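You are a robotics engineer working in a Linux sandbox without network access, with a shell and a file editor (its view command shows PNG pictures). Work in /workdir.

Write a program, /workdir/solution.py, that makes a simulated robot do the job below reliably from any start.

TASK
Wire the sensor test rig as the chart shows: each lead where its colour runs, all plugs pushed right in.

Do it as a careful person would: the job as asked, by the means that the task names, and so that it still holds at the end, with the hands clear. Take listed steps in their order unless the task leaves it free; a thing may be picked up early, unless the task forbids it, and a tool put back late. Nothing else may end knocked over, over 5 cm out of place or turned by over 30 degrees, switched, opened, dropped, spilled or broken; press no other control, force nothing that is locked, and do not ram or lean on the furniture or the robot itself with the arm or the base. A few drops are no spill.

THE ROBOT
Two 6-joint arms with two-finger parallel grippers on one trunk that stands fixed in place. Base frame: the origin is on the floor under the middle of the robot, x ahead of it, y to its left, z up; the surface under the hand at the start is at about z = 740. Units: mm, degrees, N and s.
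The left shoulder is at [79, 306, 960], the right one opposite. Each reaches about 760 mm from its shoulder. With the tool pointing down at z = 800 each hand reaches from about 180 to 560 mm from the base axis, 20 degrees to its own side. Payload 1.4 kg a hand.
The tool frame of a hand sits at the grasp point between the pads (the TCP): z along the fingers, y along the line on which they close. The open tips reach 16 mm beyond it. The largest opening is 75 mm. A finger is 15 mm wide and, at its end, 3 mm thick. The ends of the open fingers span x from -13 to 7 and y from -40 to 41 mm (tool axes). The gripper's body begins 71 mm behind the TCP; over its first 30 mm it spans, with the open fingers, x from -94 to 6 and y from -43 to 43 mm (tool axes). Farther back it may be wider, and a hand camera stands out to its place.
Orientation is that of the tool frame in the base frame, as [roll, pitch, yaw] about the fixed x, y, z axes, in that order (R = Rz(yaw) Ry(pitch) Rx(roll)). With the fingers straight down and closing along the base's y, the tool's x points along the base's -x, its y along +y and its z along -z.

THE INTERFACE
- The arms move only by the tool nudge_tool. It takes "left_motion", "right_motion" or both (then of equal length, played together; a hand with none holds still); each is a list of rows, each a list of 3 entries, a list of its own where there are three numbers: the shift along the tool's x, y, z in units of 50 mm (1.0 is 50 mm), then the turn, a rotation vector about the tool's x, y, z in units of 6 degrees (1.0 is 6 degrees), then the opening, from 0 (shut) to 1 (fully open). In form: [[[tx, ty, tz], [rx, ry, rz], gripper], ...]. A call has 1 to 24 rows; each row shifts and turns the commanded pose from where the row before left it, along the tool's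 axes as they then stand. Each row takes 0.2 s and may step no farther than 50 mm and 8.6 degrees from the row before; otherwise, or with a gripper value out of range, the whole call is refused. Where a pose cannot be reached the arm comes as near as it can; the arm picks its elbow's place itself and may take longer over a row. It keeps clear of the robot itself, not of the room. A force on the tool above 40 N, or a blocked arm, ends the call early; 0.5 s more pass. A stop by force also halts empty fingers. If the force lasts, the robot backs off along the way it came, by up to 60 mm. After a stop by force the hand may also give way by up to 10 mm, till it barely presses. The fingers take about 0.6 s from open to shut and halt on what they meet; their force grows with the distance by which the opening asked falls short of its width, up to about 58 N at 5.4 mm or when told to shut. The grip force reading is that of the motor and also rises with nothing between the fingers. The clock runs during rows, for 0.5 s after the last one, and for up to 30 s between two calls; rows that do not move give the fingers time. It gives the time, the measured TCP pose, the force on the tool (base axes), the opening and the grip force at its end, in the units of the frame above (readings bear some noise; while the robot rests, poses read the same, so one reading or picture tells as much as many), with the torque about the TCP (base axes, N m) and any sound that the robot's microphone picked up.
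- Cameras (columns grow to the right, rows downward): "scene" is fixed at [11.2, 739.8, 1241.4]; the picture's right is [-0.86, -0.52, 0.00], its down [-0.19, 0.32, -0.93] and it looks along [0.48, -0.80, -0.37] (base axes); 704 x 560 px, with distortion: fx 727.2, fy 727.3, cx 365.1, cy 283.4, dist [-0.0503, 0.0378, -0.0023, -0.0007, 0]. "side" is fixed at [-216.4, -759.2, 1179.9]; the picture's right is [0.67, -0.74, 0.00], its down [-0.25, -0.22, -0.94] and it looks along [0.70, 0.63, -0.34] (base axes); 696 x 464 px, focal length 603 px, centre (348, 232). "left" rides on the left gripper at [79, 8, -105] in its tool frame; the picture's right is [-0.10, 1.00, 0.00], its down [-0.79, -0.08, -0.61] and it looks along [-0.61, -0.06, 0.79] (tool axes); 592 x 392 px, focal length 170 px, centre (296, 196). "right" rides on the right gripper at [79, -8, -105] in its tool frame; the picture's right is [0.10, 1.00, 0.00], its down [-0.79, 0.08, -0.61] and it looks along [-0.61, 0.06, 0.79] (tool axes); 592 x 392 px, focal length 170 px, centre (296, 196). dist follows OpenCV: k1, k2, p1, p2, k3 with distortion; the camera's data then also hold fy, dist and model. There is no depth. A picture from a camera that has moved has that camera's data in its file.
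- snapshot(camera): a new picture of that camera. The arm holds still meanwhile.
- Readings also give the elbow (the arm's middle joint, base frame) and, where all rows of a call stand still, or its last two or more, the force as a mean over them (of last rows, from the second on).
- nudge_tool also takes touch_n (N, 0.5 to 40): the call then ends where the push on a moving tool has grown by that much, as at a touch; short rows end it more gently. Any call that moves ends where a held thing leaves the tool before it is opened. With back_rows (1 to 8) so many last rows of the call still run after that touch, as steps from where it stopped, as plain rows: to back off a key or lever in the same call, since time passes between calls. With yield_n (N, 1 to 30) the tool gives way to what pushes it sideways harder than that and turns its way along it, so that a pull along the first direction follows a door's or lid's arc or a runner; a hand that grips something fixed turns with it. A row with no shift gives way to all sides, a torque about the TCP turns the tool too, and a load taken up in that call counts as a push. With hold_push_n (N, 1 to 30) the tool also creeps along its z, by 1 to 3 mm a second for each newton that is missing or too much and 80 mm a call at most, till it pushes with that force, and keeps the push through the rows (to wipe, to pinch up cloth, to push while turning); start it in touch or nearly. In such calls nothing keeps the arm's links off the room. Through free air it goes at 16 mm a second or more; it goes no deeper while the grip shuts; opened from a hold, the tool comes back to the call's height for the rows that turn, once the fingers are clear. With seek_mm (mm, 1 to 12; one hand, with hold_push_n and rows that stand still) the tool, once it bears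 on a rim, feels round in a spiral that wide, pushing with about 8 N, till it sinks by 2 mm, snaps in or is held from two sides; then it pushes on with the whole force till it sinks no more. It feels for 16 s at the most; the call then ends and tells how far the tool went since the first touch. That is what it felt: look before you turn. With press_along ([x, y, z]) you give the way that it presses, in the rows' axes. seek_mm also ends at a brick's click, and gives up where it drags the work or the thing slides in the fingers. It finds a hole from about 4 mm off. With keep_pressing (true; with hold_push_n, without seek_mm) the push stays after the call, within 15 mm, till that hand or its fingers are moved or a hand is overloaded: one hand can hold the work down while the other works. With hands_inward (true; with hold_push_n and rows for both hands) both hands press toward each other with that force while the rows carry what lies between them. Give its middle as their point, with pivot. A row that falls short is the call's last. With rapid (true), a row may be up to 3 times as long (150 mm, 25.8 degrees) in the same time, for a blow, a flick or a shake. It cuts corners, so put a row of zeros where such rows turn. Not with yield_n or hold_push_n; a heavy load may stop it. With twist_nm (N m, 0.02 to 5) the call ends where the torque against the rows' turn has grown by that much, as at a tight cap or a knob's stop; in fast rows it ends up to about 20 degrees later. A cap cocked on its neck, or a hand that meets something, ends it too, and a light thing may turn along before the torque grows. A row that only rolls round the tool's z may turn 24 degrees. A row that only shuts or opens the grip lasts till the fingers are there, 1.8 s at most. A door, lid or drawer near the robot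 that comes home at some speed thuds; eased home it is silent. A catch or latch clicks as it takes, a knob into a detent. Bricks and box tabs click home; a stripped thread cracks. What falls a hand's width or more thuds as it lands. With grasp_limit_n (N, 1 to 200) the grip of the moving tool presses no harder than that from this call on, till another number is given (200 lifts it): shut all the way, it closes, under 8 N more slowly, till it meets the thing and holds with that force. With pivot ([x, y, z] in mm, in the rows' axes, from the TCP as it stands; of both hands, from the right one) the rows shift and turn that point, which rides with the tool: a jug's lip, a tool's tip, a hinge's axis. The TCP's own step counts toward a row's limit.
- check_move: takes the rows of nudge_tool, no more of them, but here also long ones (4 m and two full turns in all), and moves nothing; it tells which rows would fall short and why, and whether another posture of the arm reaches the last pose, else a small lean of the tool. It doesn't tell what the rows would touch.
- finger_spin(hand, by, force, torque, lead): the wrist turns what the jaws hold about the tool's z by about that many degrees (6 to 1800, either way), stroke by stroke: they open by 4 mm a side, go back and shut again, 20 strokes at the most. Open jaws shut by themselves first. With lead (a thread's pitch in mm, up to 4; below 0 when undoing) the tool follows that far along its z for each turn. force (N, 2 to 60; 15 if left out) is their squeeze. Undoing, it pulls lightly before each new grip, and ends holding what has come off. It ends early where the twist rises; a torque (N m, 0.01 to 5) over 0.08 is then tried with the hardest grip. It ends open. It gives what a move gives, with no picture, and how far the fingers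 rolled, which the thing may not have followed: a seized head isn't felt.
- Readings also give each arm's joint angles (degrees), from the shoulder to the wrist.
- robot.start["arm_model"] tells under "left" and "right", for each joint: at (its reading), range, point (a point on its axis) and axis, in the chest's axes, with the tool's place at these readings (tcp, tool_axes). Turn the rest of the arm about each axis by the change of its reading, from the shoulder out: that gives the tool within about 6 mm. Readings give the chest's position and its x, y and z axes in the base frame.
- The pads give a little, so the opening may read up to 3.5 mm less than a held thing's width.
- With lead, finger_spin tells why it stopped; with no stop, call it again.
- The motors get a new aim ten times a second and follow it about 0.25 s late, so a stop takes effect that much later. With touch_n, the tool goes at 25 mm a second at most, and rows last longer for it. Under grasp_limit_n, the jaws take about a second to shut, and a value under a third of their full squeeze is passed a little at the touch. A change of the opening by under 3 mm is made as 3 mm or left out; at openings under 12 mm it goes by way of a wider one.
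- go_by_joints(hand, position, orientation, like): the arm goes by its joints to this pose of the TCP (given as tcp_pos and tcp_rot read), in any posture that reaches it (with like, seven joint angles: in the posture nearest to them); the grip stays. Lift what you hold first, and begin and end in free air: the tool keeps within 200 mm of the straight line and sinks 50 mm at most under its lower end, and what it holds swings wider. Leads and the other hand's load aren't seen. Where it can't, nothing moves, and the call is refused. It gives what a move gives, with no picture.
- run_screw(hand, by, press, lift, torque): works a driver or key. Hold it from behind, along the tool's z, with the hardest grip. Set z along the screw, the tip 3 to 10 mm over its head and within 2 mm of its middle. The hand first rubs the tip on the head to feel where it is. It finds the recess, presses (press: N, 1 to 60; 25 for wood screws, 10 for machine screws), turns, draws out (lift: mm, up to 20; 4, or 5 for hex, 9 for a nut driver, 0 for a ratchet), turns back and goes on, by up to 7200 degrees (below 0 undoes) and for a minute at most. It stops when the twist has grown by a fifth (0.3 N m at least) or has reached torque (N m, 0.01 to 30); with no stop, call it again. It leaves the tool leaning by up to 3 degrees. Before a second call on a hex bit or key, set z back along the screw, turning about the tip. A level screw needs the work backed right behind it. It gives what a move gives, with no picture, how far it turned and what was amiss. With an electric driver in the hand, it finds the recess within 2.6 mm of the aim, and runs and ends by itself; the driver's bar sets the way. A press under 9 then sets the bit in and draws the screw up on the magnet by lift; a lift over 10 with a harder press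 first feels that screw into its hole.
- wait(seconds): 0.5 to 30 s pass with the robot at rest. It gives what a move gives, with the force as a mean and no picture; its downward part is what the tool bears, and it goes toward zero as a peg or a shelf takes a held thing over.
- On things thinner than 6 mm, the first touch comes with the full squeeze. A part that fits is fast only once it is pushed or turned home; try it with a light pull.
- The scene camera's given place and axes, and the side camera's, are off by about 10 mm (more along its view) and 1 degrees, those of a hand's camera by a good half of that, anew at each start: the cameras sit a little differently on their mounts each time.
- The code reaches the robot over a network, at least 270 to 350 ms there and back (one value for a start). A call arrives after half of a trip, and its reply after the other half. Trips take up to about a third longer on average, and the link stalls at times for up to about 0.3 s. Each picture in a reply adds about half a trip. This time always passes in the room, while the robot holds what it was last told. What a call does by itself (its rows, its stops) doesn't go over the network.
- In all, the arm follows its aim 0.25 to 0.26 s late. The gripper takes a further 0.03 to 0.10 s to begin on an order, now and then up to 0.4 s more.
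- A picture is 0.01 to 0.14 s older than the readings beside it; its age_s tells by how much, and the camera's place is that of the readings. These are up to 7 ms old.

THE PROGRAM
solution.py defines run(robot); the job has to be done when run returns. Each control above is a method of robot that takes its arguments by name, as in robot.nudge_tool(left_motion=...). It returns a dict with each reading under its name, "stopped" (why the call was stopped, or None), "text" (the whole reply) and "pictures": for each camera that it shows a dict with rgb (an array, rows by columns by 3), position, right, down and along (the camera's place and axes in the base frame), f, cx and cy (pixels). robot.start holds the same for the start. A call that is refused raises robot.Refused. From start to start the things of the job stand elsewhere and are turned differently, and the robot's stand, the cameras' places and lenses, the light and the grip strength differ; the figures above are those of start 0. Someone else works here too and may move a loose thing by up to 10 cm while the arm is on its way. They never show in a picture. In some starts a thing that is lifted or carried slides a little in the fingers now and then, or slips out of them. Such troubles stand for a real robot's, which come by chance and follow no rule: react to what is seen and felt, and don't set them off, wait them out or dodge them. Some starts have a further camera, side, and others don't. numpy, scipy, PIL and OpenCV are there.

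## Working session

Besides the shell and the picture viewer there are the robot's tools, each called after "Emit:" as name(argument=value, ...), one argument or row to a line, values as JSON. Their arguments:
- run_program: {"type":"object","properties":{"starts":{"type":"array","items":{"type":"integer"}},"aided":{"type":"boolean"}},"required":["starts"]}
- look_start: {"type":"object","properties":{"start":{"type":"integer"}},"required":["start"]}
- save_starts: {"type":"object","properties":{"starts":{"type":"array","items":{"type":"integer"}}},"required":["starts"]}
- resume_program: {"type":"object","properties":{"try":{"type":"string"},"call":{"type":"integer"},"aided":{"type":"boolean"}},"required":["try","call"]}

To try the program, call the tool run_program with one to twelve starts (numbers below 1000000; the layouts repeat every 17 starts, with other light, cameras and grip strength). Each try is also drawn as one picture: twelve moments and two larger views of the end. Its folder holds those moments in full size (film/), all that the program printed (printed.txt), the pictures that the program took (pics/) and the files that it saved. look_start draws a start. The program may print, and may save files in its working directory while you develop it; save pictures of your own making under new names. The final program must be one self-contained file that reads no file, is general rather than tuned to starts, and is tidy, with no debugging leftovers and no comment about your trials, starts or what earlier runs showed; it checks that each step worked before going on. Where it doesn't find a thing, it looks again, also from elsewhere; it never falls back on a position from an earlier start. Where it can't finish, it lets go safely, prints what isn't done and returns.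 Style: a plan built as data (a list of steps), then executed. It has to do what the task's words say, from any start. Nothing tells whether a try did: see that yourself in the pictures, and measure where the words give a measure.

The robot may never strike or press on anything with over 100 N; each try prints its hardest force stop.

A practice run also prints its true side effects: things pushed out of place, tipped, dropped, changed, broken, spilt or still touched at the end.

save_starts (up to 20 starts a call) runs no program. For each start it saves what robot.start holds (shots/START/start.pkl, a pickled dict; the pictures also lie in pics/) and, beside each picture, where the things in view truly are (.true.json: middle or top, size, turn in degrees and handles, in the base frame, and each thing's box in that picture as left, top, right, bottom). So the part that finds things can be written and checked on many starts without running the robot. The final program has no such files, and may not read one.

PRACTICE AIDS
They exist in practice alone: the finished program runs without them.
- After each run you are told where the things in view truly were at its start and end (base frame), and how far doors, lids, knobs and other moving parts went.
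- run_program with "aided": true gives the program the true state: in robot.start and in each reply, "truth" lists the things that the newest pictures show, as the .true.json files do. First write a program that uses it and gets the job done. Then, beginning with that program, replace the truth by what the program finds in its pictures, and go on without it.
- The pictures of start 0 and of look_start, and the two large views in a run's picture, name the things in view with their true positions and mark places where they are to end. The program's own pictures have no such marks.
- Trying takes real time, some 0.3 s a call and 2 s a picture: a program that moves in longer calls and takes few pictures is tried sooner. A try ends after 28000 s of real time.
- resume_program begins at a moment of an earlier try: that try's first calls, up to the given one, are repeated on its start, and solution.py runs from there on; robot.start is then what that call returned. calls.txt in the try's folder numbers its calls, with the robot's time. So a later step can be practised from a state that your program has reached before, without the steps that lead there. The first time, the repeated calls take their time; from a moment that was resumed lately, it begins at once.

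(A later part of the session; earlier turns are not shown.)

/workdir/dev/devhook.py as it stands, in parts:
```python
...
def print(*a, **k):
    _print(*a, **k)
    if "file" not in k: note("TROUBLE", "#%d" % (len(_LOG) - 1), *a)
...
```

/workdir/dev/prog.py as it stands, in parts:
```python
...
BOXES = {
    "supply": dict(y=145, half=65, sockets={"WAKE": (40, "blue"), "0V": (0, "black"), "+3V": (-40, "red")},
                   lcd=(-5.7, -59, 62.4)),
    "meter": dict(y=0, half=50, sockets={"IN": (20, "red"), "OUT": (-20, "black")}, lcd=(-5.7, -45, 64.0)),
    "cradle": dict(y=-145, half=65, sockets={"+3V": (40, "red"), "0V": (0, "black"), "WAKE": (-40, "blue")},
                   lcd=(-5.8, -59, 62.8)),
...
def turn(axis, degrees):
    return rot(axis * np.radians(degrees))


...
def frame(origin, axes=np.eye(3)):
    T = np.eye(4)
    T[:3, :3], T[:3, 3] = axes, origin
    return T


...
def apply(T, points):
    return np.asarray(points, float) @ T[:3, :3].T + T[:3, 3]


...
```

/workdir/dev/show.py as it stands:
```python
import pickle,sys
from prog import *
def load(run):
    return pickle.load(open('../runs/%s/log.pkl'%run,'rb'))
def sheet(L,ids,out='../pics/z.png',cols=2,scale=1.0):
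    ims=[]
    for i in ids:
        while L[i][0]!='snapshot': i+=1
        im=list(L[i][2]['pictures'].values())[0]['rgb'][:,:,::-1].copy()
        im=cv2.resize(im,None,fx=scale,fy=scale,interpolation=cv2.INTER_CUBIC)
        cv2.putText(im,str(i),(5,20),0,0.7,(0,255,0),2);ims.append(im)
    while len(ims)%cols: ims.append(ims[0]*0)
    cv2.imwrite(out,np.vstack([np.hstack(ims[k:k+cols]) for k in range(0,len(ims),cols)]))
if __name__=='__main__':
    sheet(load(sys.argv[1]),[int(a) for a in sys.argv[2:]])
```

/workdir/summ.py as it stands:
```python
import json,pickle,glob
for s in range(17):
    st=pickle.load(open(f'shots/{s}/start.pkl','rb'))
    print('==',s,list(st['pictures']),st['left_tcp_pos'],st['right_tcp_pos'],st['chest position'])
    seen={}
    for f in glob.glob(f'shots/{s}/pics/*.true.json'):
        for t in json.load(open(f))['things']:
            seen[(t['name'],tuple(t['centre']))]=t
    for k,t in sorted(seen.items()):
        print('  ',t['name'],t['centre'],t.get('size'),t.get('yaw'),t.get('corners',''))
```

Emit:
run_program(
  starts=[17,20,22,23,24,26,28,29,30,33],
  aided=true,
)

```text
start 17: the program ran to its end; ended at 403 s after 210 calls; force stops 0; side effects: none; picture: runs/011_start17/film.png
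truly, at the start (base frame, mm): red test lead middle [333.0, 195.0, 754.0]; red test plug middle [477.0, 215.0, 757.0], turned 90.0 degrees; red test plug middle [477.0, 175.0, 757.0], turned 90.0 degrees; black test lead middle [333.0, 115.0, 754.0]; black test plug middle [477.0, 135.0, 757.0], turned 90.0 degrees; black test plug middle [477.0, 95.0, 757.0], turned 90.0 degrees; yellow test lead middle [332.0, -435.0, 754.0]; yellow test plug middle [477.0, -415.0, 757.0], turned 90.0 degrees; yellow test plug middle [477.0, -455.0, 757.0], turned 90.0 degrees; blue test lead middle [332.0, -515.0, 754.0]; blue test plug middle [477.0, -495.0, 757.0], turned 90.0 degrees; blue test plug middle [477.0, -535.0, 757.0], turned 90.0 degrees; current meter middle [460.0, -160.0, 793.0], turned -90.0 degrees; sensor cradle middle [460.0, -305.0, 800.0], turned -90.0 degrees; grey parts board middle [365.0, -160.0, 768.0], turned -90.0 degrees; bench supply middle [460.0, -15.0, 793.0], turned -90.0 degrees
truly, at the end (base frame, mm): red test lead middle [265.0, -81.0, 764.0]; red test plug middle [399.0, -140.0, 783.0], turned 90.0 degrees; red test plug middle [400.0, -55.0, 783.0], turned 90.0 degrees; black test lead middle [299.0, -160.0, 763.0]; black test plug middle [400.0, -304.0, 783.0], turned 89.0 degrees; black test plug middle [399.0, -15.0, 783.0], turned 91.0 degrees; yellow test lead middle [265.0, -237.0, 762.0]; yellow test plug middle [400.0, -265.0, 783.0], turned 90.0 degrees; yellow test plug middle [399.0, -180.0, 783.0], turned 90.0 degrees; blue test lead middle [315.0, -160.0, 772.0]; blue test plug middle [400.0, -344.0, 783.0], turned 89.0 degrees; blue test plug middle [400.0, 25.0, 783.0], turned 90.0 degrees; sensor cradle middle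 [462.0, -305.0, 800.0], turned -90.0 degrees; grey parts board middle [366.0, -160.0, 768.0], turned -90.0 degrees; current meter middle [462.0, -160.0, 793.0], turned -90.0 degrees

start 20: the program ran to its end; ended at 376 s after 198 calls; force stops 0; side effects: none; picture: runs/011_start20/film.png
truly, at the start (base frame, mm): red test lead middle [383.0, 395.0, 754.0]; red test plug middle [527.0, 415.0, 757.0], turned 90.0 degrees; red test plug middle [527.0, 375.0, 757.0], turned 90.0 degrees; black test lead middle [383.0, 315.0, 754.0]; black test plug middle [527.0, 335.0, 757.0], turned 90.0 degrees; black test plug middle [527.0, 295.0, 757.0], turned 90.0 degrees; yellow test lead middle [382.0, -235.0, 754.0]; yellow test plug middle [527.0, -215.0, 757.0], turned 90.0 degrees; yellow test plug middle [527.0, -255.0, 757.0], turned 90.0 degrees; blue test lead middle [382.0, -315.0, 754.0]; blue test plug middle [527.0, -295.0, 757.0], turned 90.0 degrees; blue test plug middle [527.0, -335.0, 757.0], turned 90.0 degrees; bench supply middle [510.0, 185.0, 793.0], turned -90.0 degrees; grey parts board middle [415.0, 40.0, 768.0], turned -90.0 degrees; current meter middle [510.0, 40.0, 793.0], turned -90.0 degrees; sensor cradle middle [510.0, -105.0, 800.0], turned -90.0 degrees
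truly, at the end (base frame, mm): red test lead middle [316.0, 125.0, 765.0]; red test plug middle [449.0, 60.0, 783.0], turned 90.0 degrees; red test plug middle [449.0, 145.0, 783.0], turned 90.0 degrees; black test lead middle [348.0, 41.0, 763.0]; black test plug middle [449.0, -104.0, 783.0], turned 89.0 degrees; black test plug middle [449.0, 185.0, 783.0], turned 91.0 degrees; yellow test lead middle [312.0, -26.0, 763.0]; yellow test plug middle [449.0, -64.0, 783.0], turned 90.0 degrees; yellow test plug middle [449.0, 20.0, 783.0], turned 90.0 degrees; blue test lead middle [369.0, 40.0, 773.0]; blue test plug middle [449.0, -144.0, 783.0], turned 89.0 degrees; blue test plug middle [449.0, 225.0, 783.0], turned 91.0 degrees; bench supply middle [512.0, 185.0, 793.0], turned -90.0 degrees; sensor cradle middle [512.0, -105.0, 800.0], turned -90.0 degrees

start 22: the program ran to its end; ended at 348 s after 194 calls; force stops 0; side effects: none; picture: runs/011_start22/film.png
truly, at the start (base frame, mm): red test lead middle [275.0, 331.0, 754.0]; red test plug middle [420.0, 353.0, 757.0], turned 91.0 degrees; red test plug middle [421.0, 313.0, 757.0], turned 91.0 degrees; black test lead middle [277.0, 251.0, 754.0]; black test plug middle [421.0, 273.0, 757.0], turned 91.0 degrees; black test plug middle [422.0, 233.0, 757.0], turned 91.0 degrees; yellow test lead middle [286.0, -299.0, 754.0]; yellow test plug middle [431.0, -277.0, 757.0], turned 91.0 degrees; yellow test plug middle [432.0, -317.0, 757.0], turned 91.0 degrees; blue test lead middle [288.0, -379.0, 754.0]; blue test plug middle [432.0, -357.0, 757.0], turned 91.0 degrees; blue test plug middle [433.0, -397.0, 757.0], turned 91.0 degrees; sensor cradle middle [412.0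, -167.0, 800.0], turned -89.0 degrees; bench supply middle [407.0, 123.0, 793.0], turned -89.0 degrees; current meter middle [409.0, -22.0, 793.0], turned -89.0 degrees; grey parts board middle [314.0, -24.0, 768.0], turned -89.0 degrees
truly, at the end (base frame, mm): red test lead middle [213.0, 57.0, 765.0]; red test plug middle [348.0, -3.0, 783.0], turned 91.0 degrees; red test plug middle [346.0, 82.0, 783.0], turned 91.0 degrees; black test lead middle [247.0, -25.0, 763.0]; black test plug middle [351.0, -168.0, 783.0], turned 90.0 degrees; black test plug middle [346.0, 122.0, 783.0], turned 92.0 degrees; yellow test lead middle [214.0, -101.0, 762.0]; yellow test plug middle [350.0, -128.0, 783.0], turned 91.0 degrees; yellow test plug middle [349.0, -43.0, 783.0], turned 91.0 degrees; blue test lead middle [266.0, -25.0, 772.0]; blue test plug middle [351.0, -207.0, 783.0], turned 90.0 degrees; blue test plug middle [344.0, 161.0, 783.0], turned 92.0 degrees; sensor cradle middle [413.0, -167.0, 800.0], turned -89.0 degrees; bench supply middle [408.0, 123.0, 793.0], turned -89.0 degrees

start 23: the program ran to its end; ended at 362 s after 197 calls; force stops 0; side effects: none; picture: runs/011_start23/film.png
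truly, at the start (base frame, mm): red test lead middle [328.0, 202.0, 754.0]; red test plug middle [473.0, 222.0, 757.0], turned 90.0 degrees; red test plug middle [473.0, 182.0, 757.0], turned 90.0 degrees; black test lead middle [328.0, 121.0, 754.0]; black test plug middle [473.0, 142.0, 757.0], turned 90.0 degrees; black test plug middle [473.0, 102.0, 757.0], turned 90.0 degrees; yellow test lead middle [332.0, -429.0, 754.0]; yellow test plug middle [477.0, -408.0, 757.0], turned 90.0 degrees; yellow test plug middle [477.0, -448.0, 757.0], turned 90.0 degrees; blue test lead middle [332.0, -509.0, 754.0]; blue test plug middle [477.0, -488.0, 757.0], turned 90.0 degrees; blue test plug middle [477.0, -528.0, 757.0], turned 90.0 degrees; sensor cradle middle [458.0, -298.0, 800.0], turned -90.0 degrees; bench supply middle [457.0, -8.0, 793.0], turned -90.0 degrees; current meter middle [457.0, -153.0, 793.0], turned -90.0 degrees; grey parts board middle [362.0, -153.0, 768.0], turned -90.0 degrees
truly, at the end (base frame, mm): red test lead middle [262.0, -75.0, 765.0]; red test plug middle [397.0, -133.0, 783.0], turned 90.0 degrees; red test plug middle [396.0, -48.0, 783.0], turned 90.0 degrees; black test lead middle [296.0, -154.0, 763.0]; black test plug middle [398.0, -298.0, 783.0], turned 90.0 degrees; black test plug middle [396.0, -9.0, 783.0], turned 91.0 degrees; yellow test lead middle [262.0, -231.0, 762.0]; yellow test plug middle [397.0, -258.0, 783.0], turned 90.0 degrees; yellow test plug middle [397.0, -173.0, 783.0], turned 91.0 degrees; blue test lead middle [312.0, -154.0, 773.0]; blue test plug middle [398.0, -338.0, 783.0], turned 89.0 degrees; blue test plug middle [395.0, 31.0, 783.0], turned 91.0 degrees; sensor cradle middle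 [460.0, -298.0, 800.0], turned -90.0 degrees; grey parts board middle [363.0, -153.0, 768.0], turned -90.0 degrees; current meter middle [459.0, -153.0, 793.0], turned -90.0 degrees

start 24: the program ran to its end; ended at 818 s after 426 calls; force stops 5, the hardest at 47 N; side effects: rig supply tipped; rig supply was pushed out of place; picture: runs/011_start24/film.png
truly, at the start (base frame, mm): red test lead middle [283.0, 195.0, 754.0]; red test plug middle [427.0, 215.0, 757.0], turned 90.0 degrees; red test plug middle [427.0, 175.0, 757.0], turned 90.0 degrees; black test lead middle [283.0, 115.0, 754.0]; black test plug middle [427.0, 135.0, 757.0], turned 90.0 degrees; black test plug middle [427.0, 95.0, 757.0], turned 90.0 degrees; yellow test lead middle [282.0, -435.0, 754.0]; yellow test plug middle [427.0, -415.0, 757.0], turned 90.0 degrees; yellow test plug middle [427.0, -455.0, 757.0], turned 90.0 degrees; blue test lead middle [282.0, -515.0, 754.0]; blue test plug middle [427.0, -495.0, 757.0], turned 90.0 degrees; blue test plug middle [427.0, -535.0, 757.0], turned 90.0 degrees; sensor cradle middle [410.0, -305.0, 800.0], turned -90.0 degrees
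truly, at the end (base frame, mm): red test lead middle [288.0, -108.0, 804.0]; red test plug middle [310.0, -82.0, 760.0], turned -102.0 degrees; red test plug middle [410.0, -44.0, 865.0], turned 98.0 degrees; black test lead middle [352.0, -131.0, 796.0]; black test plug middle [342.0, -285.0, 783.0], turned 80.0 degrees; black test plug middle [408.0, -5.0, 864.0], turned 103.0 degrees; yellow test lead middle [215.0, -229.0, 763.0]; yellow test plug middle [349.0, -245.0, 783.0], turned 80.0 degrees; yellow test plug middle [352.0, -180.0, 783.0], turned 90.0 degrees; blue test lead middle [315.0, -133.0, 821.0]; blue test plug middle [335.0, -324.0, 783.0], turned 80.0 degrees; blue test plug middle [405.0, 35.0, 864.0], turned 97.0 degrees; sensor cradle middle [404.0, -296.0, 800.0], turned -100.0 degrees; current meter middle [414.0, -160.0, 793.0], turned -90.0 degrees; grey parts board middle [319.0, -160.0, 768.0], turned -90.0 degrees; bench supply middle [418.0, -4.0, 801.0], turned -86.0 degrees
trying again: the left hand didn't get there: stopped in row 3 (left hand): the arm was blocked; the commanded pose is now the measured one
trying again: the left hand didn't get there: stopped in row 10 (left hand): the force on the tool passed its limit at 47 N (the readings are from after the stop); the commanded pose is now the measured one
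trying again: the left hand didn't get there: stopped in row 6 (left hand): the force on the tool passed its limit at 44 N (the readings are from after the stop); the commanded pose is now the measured one
trying again: no hand gets at the plug
trying again: the left hand didn't get there: stopped in row 5 (left hand): the force on the tool passed its limit at 41 N (the readings are from after the stop); the commanded pose is now the measured one
trying again: no hand gets at the plug
trying again: no hand gets at the plug
trying again: no hand gets at the plug
trying again: no hand gets at the plug
trying again: the right hand doesn't get at the red plug
inspect failed: the left hand didn't get there: out of reach
inspect failed: the left hand didn't get there: out of reach
trying again: the right hand doesn't get at the red plug
trying again: the right hand doesn't get at the red plug
trying again: no hand gets at the plug
trying again: no hand gets at the plug
trying again: no hand gets at the plug
trying again: the right hand doesn't get at the red plug
trying again: the right hand didn't get there: out of reach
trying again: the right hand doesn't get at the red plug
trying again: the right hand doesn't get at the red plug
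trying again: the right hand didn't get there: out of reach
inspect failed: the left hand didn't get there: out of reach
inspect failed: the left hand didn't get there: out of reach
not sure that the black plug is right in supply 0V
not sure that the yellow plug is right in meter OUT
not sure that the blue plug is right in supply WAKE
not done: the red plug isn't in supply +3V
not done: the red plug isn't in meter IN

start 26: the program ran to its end; ended at 362 s after 195 calls; force stops 0; side effects: none; picture: runs/011_start26/film.png
truly, at the start (base frame, mm): red test lead middle [282.0, 245.0, 754.0]; red test plug middle [427.0, 265.0, 757.0], turned 90.0 degrees; red test plug middle [427.0, 225.0, 757.0], turned 90.0 degrees; black test lead middle [282.0, 165.0, 754.0]; black test plug middle [427.0, 185.0, 757.0], turned 90.0 degrees; black test plug middle [427.0, 145.0, 757.0], turned 90.0 degrees; yellow test lead middle [283.0, -385.0, 754.0]; yellow test plug middle [428.0, -365.0, 757.0], turned 90.0 degrees; yellow test plug middle [428.0, -405.0, 757.0], turned 90.0 degrees; blue test lead middle [282.0, -465.0, 754.0]; blue test plug middle [428.0, -445.0, 757.0], turned 90.0 degrees; blue test plug middle [428.0, -485.0, 757.0], turned 90.0 degrees; current meter middle [410.0, -110.0, 793.0], turned -90.0 degrees; sensor cradle middle [410.0, -255.0, 800.0], turned -90.0 degrees; bench supply middle [410.0, 35.0, 793.0], turned -90.0 degrees; grey parts board middle [315.0, -110.0, 768.0], turned -90.0 degrees
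truly, at the end (base frame, mm): red test lead middle [215.0, -28.0, 765.0]; red test plug middle [349.0, -90.0, 783.0], turned 89.0 degrees; red test plug middle [349.0, -5.0, 783.0], turned 90.0 degrees; black test lead middle [247.0, -109.0, 763.0]; black test plug middle [348.0, -254.0, 783.0], turned 89.0 degrees; black test plug middle [349.0, 35.0, 783.0], turned 91.0 degrees; yellow test lead middle [213.0, -180.0, 762.0]; yellow test plug middle [349.0, -214.0, 783.0], turned 90.0 degrees; yellow test plug middle [349.0, -130.0, 783.0], turned 90.0 degrees; blue test lead middle [265.0, -110.0, 772.0]; blue test plug middle [349.0, -294.0, 783.0], turned 89.0 degrees; blue test plug middle [349.0, 75.0, 783.0], turned 91.0 degrees; sensor cradle middle [412.0, -254.0, 800.0], turned -90.0 degrees; current meter middle [412.0, -110.0, 793.0], turned -90.0 degrees; grey parts board middle [316.0, -110.0, 768.0], turned -90.0 degrees

start 28: the program ran to its end; ended at 366 s after 192 calls; force stops 0; side effects: none; picture: runs/011_start28/film.png
truly, at the start (base frame, mm): red test lead middle [336.0, 310.0, 754.0]; red test plug middle [481.0, 328.0, 757.0], turned 89.0 degrees; red test plug middle [481.0, 288.0, 757.0], turned 89.0 degrees; black test lead middle [335.0, 230.0, 754.0]; black test plug middle [480.0, 248.0, 757.0], turned 89.0 degrees; black test plug middle [480.0, 208.0, 757.0], turned 89.0 degrees; yellow test lead middle [330.0, -321.0, 754.0]; yellow test plug middle [475.0, -302.0, 757.0], turned 89.0 degrees; yellow test plug middle [475.0, -342.0, 757.0], turned 89.0 degrees; blue test lead middle [329.0, -401.0, 754.0]; blue test plug middle [475.0, -382.0, 757.0], turned 89.0 degrees; blue test plug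 middle [474.0, -422.0, 757.0], turned 89.0 degrees; sensor cradle middle [459.0, -192.0, 800.0], turned -91.0 degrees; current meter middle [460.0, -47.0, 793.0], turned -91.0 degrees; grey parts board middle [365.0, -46.0, 768.0], turned -91.0 degrees; bench supply middle [462.0, 98.0, 793.0], turned -91.0 degrees
truly, at the end (base frame, mm): red test lead middle [267.0, 38.0, 764.0]; red test plug middle [400.0, -26.0, 783.0], turned 90.0 degrees; red test plug middle [400.0, 59.0, 783.0], turned 90.0 degrees; black test lead middle [299.0, -45.0, 763.0]; black test plug middle [398.0, -191.0, 783.0], turned 88.0 degrees; black test plug middle [401.0, 99.0, 783.0], turned 90.0 degrees; yellow test lead middle [262.0, -115.0, 762.0]; yellow test plug middle [398.0, -151.0, 783.0], turned 89.0 degrees; yellow test plug middle [399.0, -66.0, 783.0], turned 90.0 degrees; blue test lead middle [320.0, -45.0, 773.0]; blue test plug middle [397.0, -231.0, 783.0], turned 88.0 degrees; blue test plug middle [401.0, 139.0, 783.0], turned 90.0 degrees; sensor cradle middle [461.0, -192.0, 800.0], turned -91.0 degrees; bench supply middle [463.0, 98.0, 793.0], turned -91.0 degrees; grey parts board middle [366.0, -46.0, 768.0], turned -91.0 degrees; current meter middle [462.0, -47.0, 793.0], turned -91.0 degrees

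start 29: the program ran to its end; ended at 363 s after 196 calls; force stops 0; side effects: none; picture: runs/011_start29/film.png
truly, at the start (base frame, mm): red test lead middle [327.0, 353.0, 754.0]; red test plug middle [472.0, 374.0, 757.0], turned 90.0 degrees; red test plug middle [473.0, 334.0, 757.0], turned 90.0 degrees; black test lead middle [328.0, 273.0, 754.0]; black test plug middle [473.0, 294.0, 757.0], turned 90.0 degrees; black test plug middle [473.0, 254.0, 757.0], turned 90.0 degrees; yellow test lead middle [332.0, -277.0, 754.0]; yellow test plug middle [477.0, -256.0, 757.0], turned 90.0 degrees; yellow test plug middle [477.0, -296.0, 757.0], turned 90.0 degrees; blue test lead middle [332.0, -357.0, 754.0]; blue test plug middle [477.0, -336.0, 757.0], turned 90.0 degrees; blue test plug middle [477.0, -376.0, 757.0], turned 90.0 degrees; bench supply middle [456.0, 143.0, 793.0], turned -90.0 degrees; sensor cradle middle [458.0, -147.0, 800.0], turned -90.0 degrees
truly, at the end (base frame, mm): red test lead middle [262.0, 80.0, 765.0]; red test plug middle [396.0, 18.0, 783.0], turned 90.0 degrees; red test plug middle [396.0, 103.0, 783.0], turned 90.0 degrees; black test lead middle [295.0, -2.0, 765.0]; black test plug middle [397.0, -146.0, 783.0], turned 90.0 degrees; black test plug middle [395.0, 143.0, 783.0], turned 91.0 degrees; yellow test lead middle [266.0, -28.0, 766.0]; yellow test plug middle [397.0, -106.0, 783.0], turned 90.0 degrees; yellow test plug middle [397.0, -22.0, 783.0], turned 90.0 degrees; blue test lead middle [304.0, -7.0, 770.0]; blue test plug middle [397.0, -186.0, 783.0], turned 90.0 degrees; blue test plug middle [395.0, 183.0, 783.0], turned 92.0 degrees; bench supply middle [458.0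, 143.0, 793.0], turned -90.0 degrees; sensor cradle middle [460.0, -146.0, 800.0], turned -90.0 degrees

start 30: the program ran to its end; ended at 713 s after 379 calls; force stops 0; side effects: none; picture: runs/011_start30/film.png
truly, at the start (base frame, mm): red test lead middle [280.0, 230.0, 754.0]; red test plug middle [425.0, 251.0, 757.0], turned 90.0 degrees; red test plug middle [425.0, 211.0, 757.0], turned 90.0 degrees; black test lead middle [280.0, 150.0, 754.0]; black test plug middle [425.0, 171.0, 757.0], turned 90.0 degrees; black test plug middle [426.0, 131.0, 757.0], turned 90.0 degrees; yellow test lead middle [285.0, -400.0, 754.0]; yellow test plug middle [429.0, -379.0, 757.0], turned 90.0 degrees; yellow test plug middle [430.0, -419.0, 757.0], turned 90.0 degrees; blue test lead middle [285.0, -480.0, 754.0]; blue test plug middle [430.0, -459.0, 757.0], turned 90.0 degrees; blue test plug middle [430.0, -499.0, 757.0], turned 90.0 degrees; sensor cradle middle [411.0, -269.0, 800.0], turned -90.0 degrees; current meter middle [410.0, -124.0, 793.0], turned -90.0 degrees; bench supply middle [409.0, 21.0, 793.0], turned -90.0 degrees; grey parts board middle [315.0, -125.0, 768.0], turned -90.0 degrees
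truly, at the end (base frame, mm): red test lead middle [217.0, -39.0, 764.0]; red test plug middle [351.0, -104.0, 782.0], turned 90.0 degrees; red test plug middle [350.0, -20.0, 782.0], turned 91.0 degrees; black test lead middle [202.0, -63.0, 761.0]; black test plug middle [260.0, -215.0, 782.0], turned 59.0 degrees; black test plug middle [349.0, 20.0, 782.0], turned 91.0 degrees; yellow test lead middle [240.0, -296.0, 757.0]; yellow test plug middle [273.0, -177.0, 781.0], turned 61.0 degrees; yellow test plug middle [426.0, -414.0, 757.0], turned 66.0 degrees; blue test lead middle [259.0, -150.0, 770.0]; blue test plug middle [348.0, 60.0, 782.0], turned 25.0 degrees; blue test plug middle [314.0, -385.0, 757.0], turned 43.0 degrees; sensor cradle middle [314.0, -247.0, 800.0], turned -121.0 degrees; grey parts board middle [317.0, -125.0, 768.0], turned -89.0 degrees; current meter middle [413.0, -124.0, 793.0], turned -90.0 degrees; bench supply middle [412.0, 21.0, 793.0], turned -89.0 degrees
trying again: the right hand didn't get there: out of reach
trying again: the plug slipped out of the fingers
trying again: no hand gets at the plug
trying again: no hand gets at the plug
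trying again: no hand gets at the plug
trying again: no hand gets at the plug
trying again: no hand gets at the plug
trying again: no hand gets at the plug
trying again: no hand gets at the plug
trying again: the right hand didn't get there: out of reach
trying again: the right hand didn't get there: out of reach
trying again: the right hand didn't get there: out of reach
trying again: the right hand didn't get there: out of reach
connect failed: the right hand didn't get there: out of reach
connect failed: the right hand didn't get there: out of reach
connect failed: the right hand didn't get there: out of reach
not done: the yellow plug isn't in cradle +3V
not done: the yellow plug isn't in meter OUT
not done: the blue plug isn't in cradle WAKE

start 33: the program ran to its end; ended at 369 s after 194 calls; force stops 0; side effects: none; picture: runs/011_start33/film.png
truly, at the start (base frame, mm): red test lead middle [382.0, 295.0, 754.0]; red test plug middle [527.0, 315.0, 757.0], turned 90.0 degrees; red test plug middle [527.0, 275.0, 757.0], turned 90.0 degrees; black test lead middle [382.0, 215.0, 754.0]; black test plug middle [527.0, 235.0, 757.0], turned 90.0 degrees; black test plug middle [527.0, 195.0, 757.0], turned 90.0 degrees; yellow test lead middle [383.0, -335.0, 754.0]; yellow test plug middle [528.0, -315.0, 757.0], turned 90.0 degrees; yellow test plug middle [528.0, -355.0, 757.0], turned 90.0 degrees; blue test lead middle [382.0, -415.0, 754.0]; blue test plug middle [528.0, -395.0, 757.0], turned 90.0 degrees; blue test plug middle [528.0, -435.0, 757.0], turned 90.0 degrees; sensor cradle middle [510.0, -205.0, 800.0], turned -90.0 degrees; grey parts board middle [415.0, -60.0, 768.0], turned -90.0 degrees; current meter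 middle [510.0, -60.0, 793.0], turned -90.0 degrees; bench supply middle [510.0, 85.0, 793.0], turned -90.0 degrees
truly, at the end (base frame, mm): red test lead middle [317.0, 24.0, 765.0]; red test plug middle [449.0, -40.0, 783.0], turned 90.0 degrees; red test plug middle [449.0, 45.0, 783.0], turned 90.0 degrees; black test lead middle [349.0, -60.0, 764.0]; black test plug middle [449.0, -204.0, 783.0], turned 89.0 degrees; black test plug middle [449.0, 85.0, 783.0], turned 91.0 degrees; yellow test lead middle [312.0, -119.0, 762.0]; yellow test plug middle [449.0, -164.0, 783.0], turned 90.0 degrees; yellow test plug middle [449.0, -80.0, 783.0], turned 90.0 degrees; blue test lead middle [358.0, -60.0, 773.0]; blue test plug middle [449.0, -244.0, 783.0], turned 90.0 degrees; blue test plug middle [449.0, 125.0, 783.0], turned 90.0 degrees; sensor cradle middle [512.0, -205.0, 800.0], turned -90.0 degrees; bench supply middle [512.0, 85.0, 793.0], turned -90.0 degrees
```

```bash
cd /workdir/dev; python3 summ.py 011 | cut -c1-420
```

```text
== 17 L0 | L31 f12 | R37 seek#39 lost#39 seek#41 lost#41 seek#43 f0 NO f9 | R31 f9 | R31 f11 | R31 f10 | R31 f11 | L31 f11 p22 | L31 f12r-6  gaps inf -1 -1 -1 -1 -1 -0 -0.5 -1.5 0 -1
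      #55 SLID [-1.4 2.8 -3.4] yaw 89.0 tilt 91
      #58 SLID [-1.3 2.0 -3.6] yaw 90.0 tilt 90
      #99 SLID [-7.7 0.3 0.2] yaw 90.0 tilt 89
      #101 SLID [-0.3 4.0 -0.4] yaw 90.0 tilt 91
      #104 SLID [-0.6 3.3 -0.4] yaw 90.0 tilt 89
      #121 SLID [-10.5 -0.5 0.2] yaw 90.0 tilt 89
      #123 SLID [-6.2 3.5 0.4] yaw 90.0 tilt 91
== 20 L3 | L31 f11 | L31 f12r-6 | R31 f10 | R31 f11 | R31 f10 | R37 f13r24 | L31 f11 | L31 seek#171 f8  gaps -1.5 -1 -1 0.5 -1 -1.5 0.5 -1.5
== 22 L5 | L21 f10 | L21 f10r-6 | R26 f8 | R21 f10 | R26 f10 | R26 f12r6 | L21 f10 | L21 f8  gaps -1.5 -1 -1 -0 -1 -1 0.5 -1
== 23 L6 | L31 f11 | R37 f9 | R31 f9 | R31 f11 | R31 f10 | R31 f11 | L31 f12 | L31 f10r-6  gaps -1.5 -1.5 -1.5 -0.5 -0.5 -1.5 -1 -1.5
== 24 L7 | L21 f12 | R26 seek#39 f10 | R26 f9 | R21 f10 | R26 f12 | R26 f10 | L21 f11 p22 p25 NO seek#175 LAY seek#181 seek#185 LAY seek#187 seek#192 lost#192 seek#196 lost#196 | L21 seek#201 lost#201 | L21 seek#203 lost#203 seek#212 seek#214 seek#217 seek#219 f14 p22 p25 NO seek#233 seek#235 seek#238 f12 p22 p25 NO LAY seek#250 seek#257 lost#257 | R26 seek#261 lost#261 seek#267 lost#267 seek#269 seek#274 seek#276 se
      #165 nudge_tool {} stopped: stopped in row 9 (left hand): the force on the tool passed its limit at 40 N (the readings are from after the stop); the c
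      #170   go left 1 [-143.8 122.4 61.1] err [-36.8 17.0 -21.8] 9.1 F [5.0 2.3 -15.6] w 12.1 BIG
      #171   go left 2 [-140.5 117.0 77.9] err [-26.5 11.7 -5.0] 6.5 F [2.2 -1.1 -11.1] w 12.1 BIG
      #172 SLID [21.0 -2.1 1.3] yaw 89.0 tilt 75
      #173   go left 1 [-139.0 110.4 67.9] err [-38.0 5.0 27.0] 5.7 F [-13.2 4.3 3.9] w 12.1 BIG
      #175 SLID [17.9 -3.8 5.1] yaw 90.0 tilt 79
      #176 nudge_tool {} stopped: stopped in row 3 (left hand): the arm was blocked; the commanded pose is now the measured one | stops so far: 2, the harde
== 26 L9 | L21 f10 | R21 f13 | R21 f10 | R21 f10 | R21 f10 | R21 f10 | L21 f10 | L21 f11  gaps -2 -1.5 -1 -0 -1 -1.5 0.5 -1
== 28 L11 | L31 f9 | L37 f12r-12 | R31 f9 | R31 f11 | R31 f9 | R31 f13r6 | L31 f10 | L31 f11  gaps -1.5 -1 -1 -1 -1 -1 -1 -0.5
== 29 L12 | L31 f9 | L31 f11r-6 | R31 f8 | R31 f10 | R31 f9 | R37 f12r12 | L31 f11 | L31 seek#169 lost#169 f9  gaps -2.5 -2 -1 -0.5 -1 -1.5 0 -1
      #130 SLID [-7.1 -0.5 0.4] yaw 90.0 tilt 90
      #175 SLID [7.6 -2.6 -0.3] yaw 107.0 tilt 89
== 30 L13 | L21 f11 | R21 seek#40 f2 NO f12 | R21 f12 p22 NO f15 p22 NO LAY | R21 | R21 f1 NO f6 p22 NO f2 NO f3 f3 f8 NO seek#170 LAY seek#175 | R21 LAY | R21relay | R-0relay seek#240 lost#240 LAY seek#246 | R21 LAY | R21 LAY | R21 f12 | L21 f10 | L21 f11  gaps -1.5 -1 -1 -1 inf inf -0.5
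      #47 SLID [26.8 53.4 -13.8] yaw 88.0 tilt 90
      #49 SLID [20.2 34.1 -1.1] yaw 90.0 tilt 91
      #52 SLID [19.8 33.3 -0.6] yaw 91.0 tilt 90
      #56 nudge_tool {} stopped: stopped in row 9 (right hand): the arm was blocked; the commanded pose is now the measured one | stops so far: 1 stopped in
      #60 nudge_tool {} stopped: stopped in row 9 (right hand): the arm was blocked; the commanded pose is now the measured one | heard: snap stops so far: 
      #72 SLID [34.3 2.9 -41.4] yaw 90.0 tilt 90
      #74 SLID [20.0 34.4 0.4] yaw 92.0 tilt 90
== 33 L16 | L31 f9 | L37 f12r-24 | R31 f9 | R31 f11 | R31 f10 | R31 f5r12 NO f12r12 | L31 f10 | L31 f10  gaps -1.5 -1 -1 -0.5 -0.5 -1.5 -0 -1
```

View /workdir/runs/011_start30/film.png

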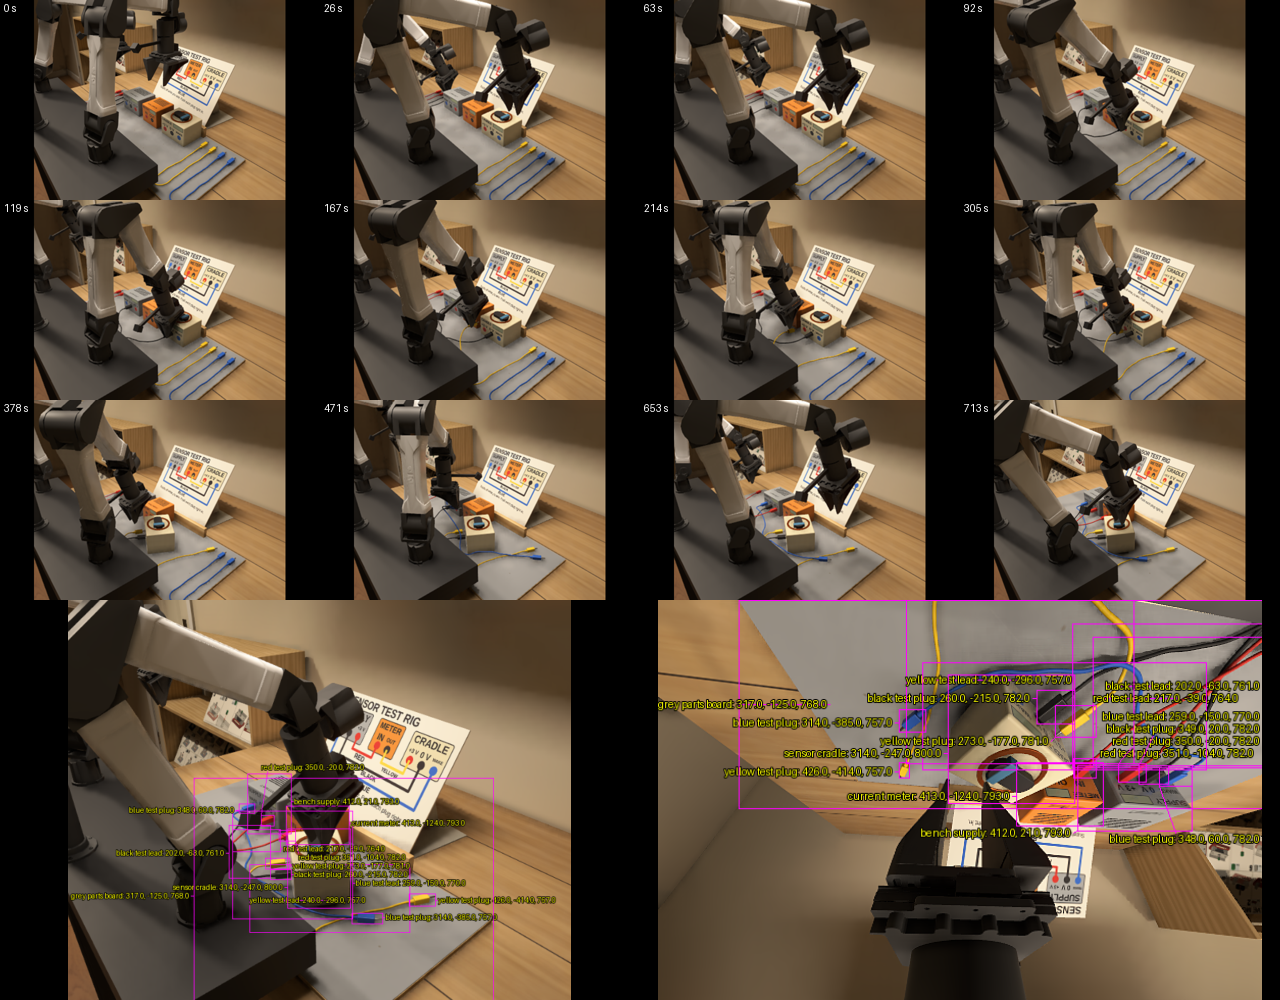

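```bash
cd /workdir/dev; cat > trk.py <<'E'
import sys
from show import *
np.set_printoptions(suppress=True,precision=1,linewidth=200)
L=load(sys.argv[1]);last={}
for i,(n,kw,r) in enumerate(L):
    if n not in('snapshot','start'): continue
    for t in r.get('truth') or []:
        for k,b in enumerate(list(BOXES)+['board']):
            if t['name'].endswith(b):
                v=np.r_[t['centre'],t['yaw']]
                if b not in last or np.abs(v-last[b]).max()>2.5:
                    e=''
                    if 'x' in kw and k<3: x=kw['x'];e=np.r_[apply(frame(x[:3],turn(Z,x[3])),(x[4+3*k],BOXES[b]['y']+x[5+3*k],0))[:2],x[3]+x[6+3*k]]
                    print(i,r.get('clock'),b,v,'est',e);last[b]=v
E
python3 trk.py 011_start30; grep -E "^ *#(3[3-9]|4[0-9]|5[0-9]|6[0-2]) " ../runs/011_start30/notes.txt | cut -c1-150
```

```text
0 0.0 cradle [ 411. -269.  800.  -90.] est 
0 0.0 meter [ 410. -124.  793.  -90.] est 
0 0.0 supply [409.  21. 793. -90.] est 
0 0.0 board [ 315. -125.  768.  -90.] est 
87 None cradle [ 407. -270.  800.  -88.] est [ 400.8 -271.3    1.6]
147 None cradle [ 412. -269.  800.  -91.] est [ 403.4 -271.2    0.7]
170 None cradle [ 357. -252.  821.  -75.] est [ 404.2 -272.1    0.6]
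175 None cradle [ 313. -247.  800. -121.] est [ 304.9 -249.8  -31. ]
229 None supply [412.  21. 793. -89.] est [404.4  18.4   0.7]
366 None meter [ 413. -124.  793.  -90.] est [ 403.4 -121.5    1.3]
#34   go left 1 [-86.7 145.9 85.1] err [-1.8 -1.0 -3.3] 0.5 F [1.3 0.1 -2.4] w 23.9 
#35   go left 3 [-33.0 296.0 89.8] err [1.2 1.5 4.8] 0.8 F [-4.7 1.5 0.2] w 29.1 
#36 look left  0.90 95 [-0.0 -1.4 1.5] [-0.2 0.1 0.1] 
#36 FIND black [('[10.8 295.8]', 0)] true [('[15.0 295.8 6.0]', 91.0, 90)]
#36 CHOOSE right tilt 21 True cpu 0.4
#37   go left 1 [-54.0 292.5 159.3] err [-0.9 -2.1 -0.7] 0.4 F [0.8 0.3 -2.9] w 29.1 
#39   go right 3 [-5.5 287.3 51.2] err [3.3 -5.8 1.5] 0.3 F [-8.4 -10.1 0.4] w 29.3 
#40 SEEK
#40 look right  0.82 36 [0.9 3.4 5.2] [0.6 -0.7 0.1] 
#41   go right 1 [-5.0 295.4 35.8] err [-0.9 4.6 3.1] 0.7 F [-8.5 -10.7 1.5] w 29.3 
#42   go right 1 [-5.5 290.2 29.4] err [-1.4 -0.6 -3.3] 0.6 F [6.3 10.0 -1.4] w 29.3 
#43   go right 1 [-4.3 291.1 21.1] err [-0.2 0.3 0.4] 0.2 F [-1.7 -1.3 2.0] w 29.3 
#44   go right 1 [-3.2 291.1 18.8] err [0.8 0.2 0.1] 0.3 F [4.2 6.3 0.3] w 29.3 
#46   go right 1 [-5.9 287.0 52.5] err [-1.9 -3.9 -11.2] 0.9 F [4.7 7.1 -2.5] w 12.0 
#47 look right  0.73 39 [0.1 -1.0 -0.2] [-0.2 0.0 -0.0] nose None true-held [26.8 53.4 -13.8] yaw 88.0 tilt 90 SLID
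#47 picked [-13.9 0.0 13.0]
#48   go right 2 [-112.7 -144.7 88.6] err [3.4 -0.3 2.1] 0.7 F [1.9 1.2 0.2] w 11.8 
#49 look right  0.78 107 [0.2 0.0 0.2] [-0.2 -0.0 0.0] nose -0.54 true-held [20.2 34.1 -1.1] yaw 90.0 tilt 91 SLID
#50   go right 1 [-105.1 -143.5 46.4] err [0.8 1.0 1.9] 0.3 F [0.0 1.2 2.3] w 11.8 
#51   approach -6 [0.0 0.0] [-7.6 1.0 -1.0] [-0.0 0.0 0.4] F [-3.2 1.0 0.3] w 11.8
#52 look right  0.67 84 [-0.3 0.3 0.2] [-0.1 0.1 -0.0] nose None true-held [19.8 33.3 -0.6] yaw 91.0 tilt 90 SLID
#53   approach -6 [0.0 0.0] [-6.7 0.1 0.5] [-0.1 -0.0 0.1] F [-2.9 1.3 0.1] w 11.8
#54   approach 1 [0.0 0.0] [-1.4 0.8 -2.0] [-0.1 0.7 -0.1] F [-7.2 0.4 -0.7] w 11.8
#55 FEEL ('cradle', '0V') [2.2 -0.6 -2.3] [0.4 0.9 0.1] F [-14.4 -1.0 0.9] w 11.8 elbow 146 roll 0
   #56 nudge_tool {} stopped: stopped in row 9 (right hand): the arm was blocked; the commanded pose is now the measured one | stops so far: 1 stopped
#56   press 21 [-12.3 -0.7 -4.6] [0.3 4.8 0.3] F [-1.7 0.4 1.4] w 11.8 
#56 NOSNAP ('cradle', '0V') clock 108.5
#58   approach 1 [0.0 0.5] [2.4 -0.3 0.6] [0.4 -0.6 0.2] F [-8.6 -0.2 5.5] w 11.8
#59 FEEL ('cradle', '0V') [11.6 0.3 1.6] [0.4 -1.1 0.2] F [-18.4 -1.7 2.1] w 11.8 elbow 146 roll 0
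   #60 nudge_tool {} stopped: stopped in row 9 (right hand): the arm was blocked; the commanded pose is now the measured one | heard: snap stops so fa
#60   press 21 [9.5 0.3 1.3] [0.5 0.2 0.3] F [-0.4 0.6 -2.9] w 11.8 snap
#60 HOME ('cradle', '0V') clock 119.1
#62   go right 1 [-78.9 -143.8 90.6] err [7.3 0.8 -0.5] 1.9 F [0.6 0.8 -3.9] w 23.8 
```

```bash
cd /workdir/runs; f() { grep -E "^ *#($2) " $1/notes.txt | cut -c1-150 | sed 's/nudge_tool {} stopped: //; s/; the commanded.*//'; }; f 011_start30 "7[0-9]|8[0-9]|9[0-9]|16[3-9]|17[0-1]"; echo; f 011_start24 "15[3-9]|16[0-9]|17[0-2]"
```

```text
#71   go right 1 [-6.7 -255.2 58.7] err [-3.7 2.0 -4.2] 0.7 F [-1.1 -0.4 -3.5] w 12.2 
#72 look right  0.85 65 [0.1 0.3 0.0] [-0.0 0.0 0.1] nose None true-held [34.3 2.9 -41.4] yaw 90.0 tilt 90 SLID
#72 picked [-14.3 0.0 11.9]
#73   go right 2 [-123.0 -108.7 84.9] err [-3.4 -3.7 -0.5] 0.3 F [-5.1 -3.9 -0.2] w 12.2 
#74 look right  0.70 91 [-0.5 -0.8 -0.7] [0.1 -0.2 -0.0] nose None true-held [20.0 34.4 0.4] yaw 92.0 tilt 90 SLID
#75   go right 1 [-108.1 -102.1 41.0] err [1.5 2.7 -2.4] 0.8 F [0.4 -0.9 2.6] w 12.2 
#76   approach -6 [0.0 0.0] [-3.6 2.1 2.3] [-0.0 -0.5 -0.5] F [-5.9 -1.9 0.7] w 12.2
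#77 look right  0.71 89 [0.0 -0.7 -0.4] [-0.1 0.1 -0.1] nose None true-held [35.5 -7.0 -1.4] yaw 90.0 tilt 91 SLID
#78   approach -6 [0.0 0.0] [-6.5 -1.0 0.7] [0.0 -0.3 -0.0] F [-3.8 -0.1 0.2] w 12.0
#79   approach 1 [0.0 0.0] [-0.5 0.2 -1.5] [-0.3 0.7 0.1] F [-4.0 -0.5 0.5] w 12.0
#80 FEEL ('cradle', '+3V') [11.7 1.0 1.0] [0.2 -1.0 0.0] F [-10.6 -0.2 -3.5] w 12.0 elbow 145 roll 0
#81   press 21 [11.6 2.1 -0.3] [0.4 0.1 0.3] F [-0.7 0.3 -0.6] w 12.0 
   #82 stopped in row 16 (right hand): the arm was blocked
#82   press 22 [1.7 -1.7 -1.2] [-0.0 2.3 0.7] F [-4.1 -1.5 1.9] w 12.0 
#82 NOSNAP ('cradle', '+3V') clock 162.8
#85   go right 1 [-122.1 -101.2 84.6] err [-9.5 2.3 -0.7] 0.5 F [0.3 0.3 -0.7] w 12.0 
#86   go right 1 [-117.3 -103.3 85.0] err [2.2 0.2 -0.2] 0.2 F [-5.7 -2.9 -1.9] w 12.0 
#87 look right  0.69 87 [1.2 0.3 0.5] [-0.0 -0.0 -0.1] nose None true-held [20.0 32.8 0.5] yaw 91.0 tilt 89 SLID
#88   go right 1 [-110.9 -106.5 43.9] err [0.0 -0.4 0.6] 0.3 F [-0.5 1.0 3.4] w 12.0 
#89   approach -6 [1.3 -0.2] [-7.2 0.5 -0.9] [0.3 0.3 -0.1] F [-4.9 -0.7 0.3] w 12.0
#90 look right  0.78 95 [-0.7 0.3 0.1] [-0.2 -0.0 0.1] nose None true-held [20.2 33.4 1.2] yaw 92.0 tilt 89 SLID
#91   approach -6 [1.3 -0.2] [-7.1 1.9 -0.7] [0.0 -0.2 0.1] F [-5.3 -0.1 1.1] w 12.0
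#92   approach 1 [0.0 0.0] [0.8 -0.3 -0.2] [0.1 -0.0 -0.2] F [-3.2 0.1 0.4] w 12.0
#93 FEEL ('cradle', '+3V') [14.8 3.2 2.2] [0.8 -1.3 0.6] F [-9.3 1.1 -4.7] w 12.0 elbow 145 roll 0
#94   press 21 [14.2 4.3 -0.1] [0.9 0.1 0.5] F [-0.2 -0.4 0.1] w 12.0 
   #95 stopped in row 16 (right hand): the arm was blocked
#95   press 22 [4.0 1.1 -0.8] [0.2 2.6 0.4] F [-4.7 -0.1 0.3] w 12.0 
#95 NOSNAP ('cradle', '+3V') clock 190.6
#98   go right 1 [-123.9 -105.2 84.1] err [-9.2 0.0 -1.3] 0.8 F [0.5 -1.9 -4.3] w 12.0 
#99   go right 1 [-135.9 -106.2 141.5] err [-0.9 0.1 1.5] 0.5 F [-2.3 1.1 -1.4] w 12.0 
#163 FEEL ('cradle', '+3V') [8.5 -0.6 2.9] [0.3 -0.1 0.4] F [-16.5 0.2 4.8] w 12.0 elbow 144 roll 0
   #164 stopped in row 9 (right hand): the arm was blocked
#164   press 21 [0.2 -2.9 1.5] [-0.2 2.3 0.6] F [-2.0 -0.1 -0.2] w 12.0 
#164 NOSNAP ('cradle', '+3V') clock 322.8
#168   go right 1 [-129.4 -108.7 79.4] err [-17.5 -4.2 -6.8] 2.9 F [2.3 -1.4 -10.7] w 12.0 
#169   go right 1 [-138.8 -102.3 135.8] err [-3.8 1.9 -4.2] 1.1 F [2.8 0.5 -13.7] w 12.2 
#170 SEEK
#170 look right  0.70 124 [0.3 0.3 -1.0] [-0.2 -0.1 0.1] nose None true-held [18.0 -5.1 -4.3] yaw 93.0 tilt 43 SLID
#170 SPOT ('[-130.0 -84.0 6.5]', -60) cpu 0.9
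#171   go right 2 [-172.2 -49.3 61.2] err [-34.1 20.6 14.1] 10.5 F [-8.5 7.7 5.9] w 15.0 BIG

#153   go left 1 [-4.2 335.7 57.1] err [-2.9 1.0 -4.7] 0.7 F [-2.1 1.0 -2.8] w 12.1 
#154 look left  0.86 23 [-0.1 0.4 0.0] [-0.0 0.1 0.0] nose None true-held [1.6 -0.2 1.1] yaw 89.0 tilt 90 
#154 picked [-13.8 0.0 11.0]
#155   go left 2 [-113.4 106.4 90.1] err [0.9 1.4 5.6] 0.3 F [-3.3 8.1 -0.6] w 12.1 
#156 look left  0.82 117 [-2.7 1.2 -4.2] [0.3 -0.3 -0.3] nose 1.1 true-held [1.2 0.2 1.0] yaw 89.0 tilt 91 
#157   go left 1 [-106.0 103.5 40.6] err [-1.8 -1.3 -1.9] 0.3 F [-4.0 6.3 1.2] w 12.1 
#158   approach -6 [0.0 0.0] [-6.2 1.8 0.0] [0.2 -0.1 0.5] F [-3.0 4.1 -0.1] w 12.1
#159 look left  0.78 65 [1.0 0.1 -0.1] [0.0 -0.1 0.0] nose None true-held [1.6 0.0 0.6] yaw 90.0 tilt 91 
#160   approach -6 [0.0 0.0] [-4.0 -1.7 0.4] [-0.1 -0.1 -0.1] F [-0.9 0.3 -0.2] w 12.1
#161   approach 1 [0.0 0.0] [-0.5 -0.7 0.0] [0.1 0.1 -0.0] F [-2.9 4.8 -0.4] w 12.1
#162 FEEL ('supply', '+3V') [10.8 3.8 -0.4] [0.6 -0.5 0.5] F [-10.1 2.0 -0.4] w 12.1 elbow 91 roll 0
#163   press 21 [10.8 0.4 -1.5] [0.7 0.3 -0.2] F [-3.5 5.0 1.4] w 11.8 
#164   press 22 [11.4 0.7 -2.1] [0.6 0.0 -0.1] F [-2.3 -0.6 2.3] w 11.8 
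   #165 stopped in row 9 (left hand): the force on the tool passed its limit at 40 N (the readings are from after the stop); th
#165   press 25 [10.9 1.3 -1.3] [0.9 0.9 0.1] F [-1.1 -3.7 0.7] w 12.1 
#165 NOSNAP ('supply', '+3V') clock 307.5
#170   go left 1 [-143.8 122.4 61.1] err [-36.8 17.0 -21.8] 9.1 F [5.0 2.3 -15.6] w 12.1 BIG
#171   go left 2 [-140.5 117.0 77.9] err [-26.5 11.7 -5.0] 6.5 F [2.2 -1.1 -11.1] w 12.1 BIG
#172 look left  0.70 82 [-2.6 -0.6 -0.3] [-0.1 0.1 -0.1] nose None true-held [21.0 -2.1 1.3] yaw 89.0 tilt 75 SLID
```

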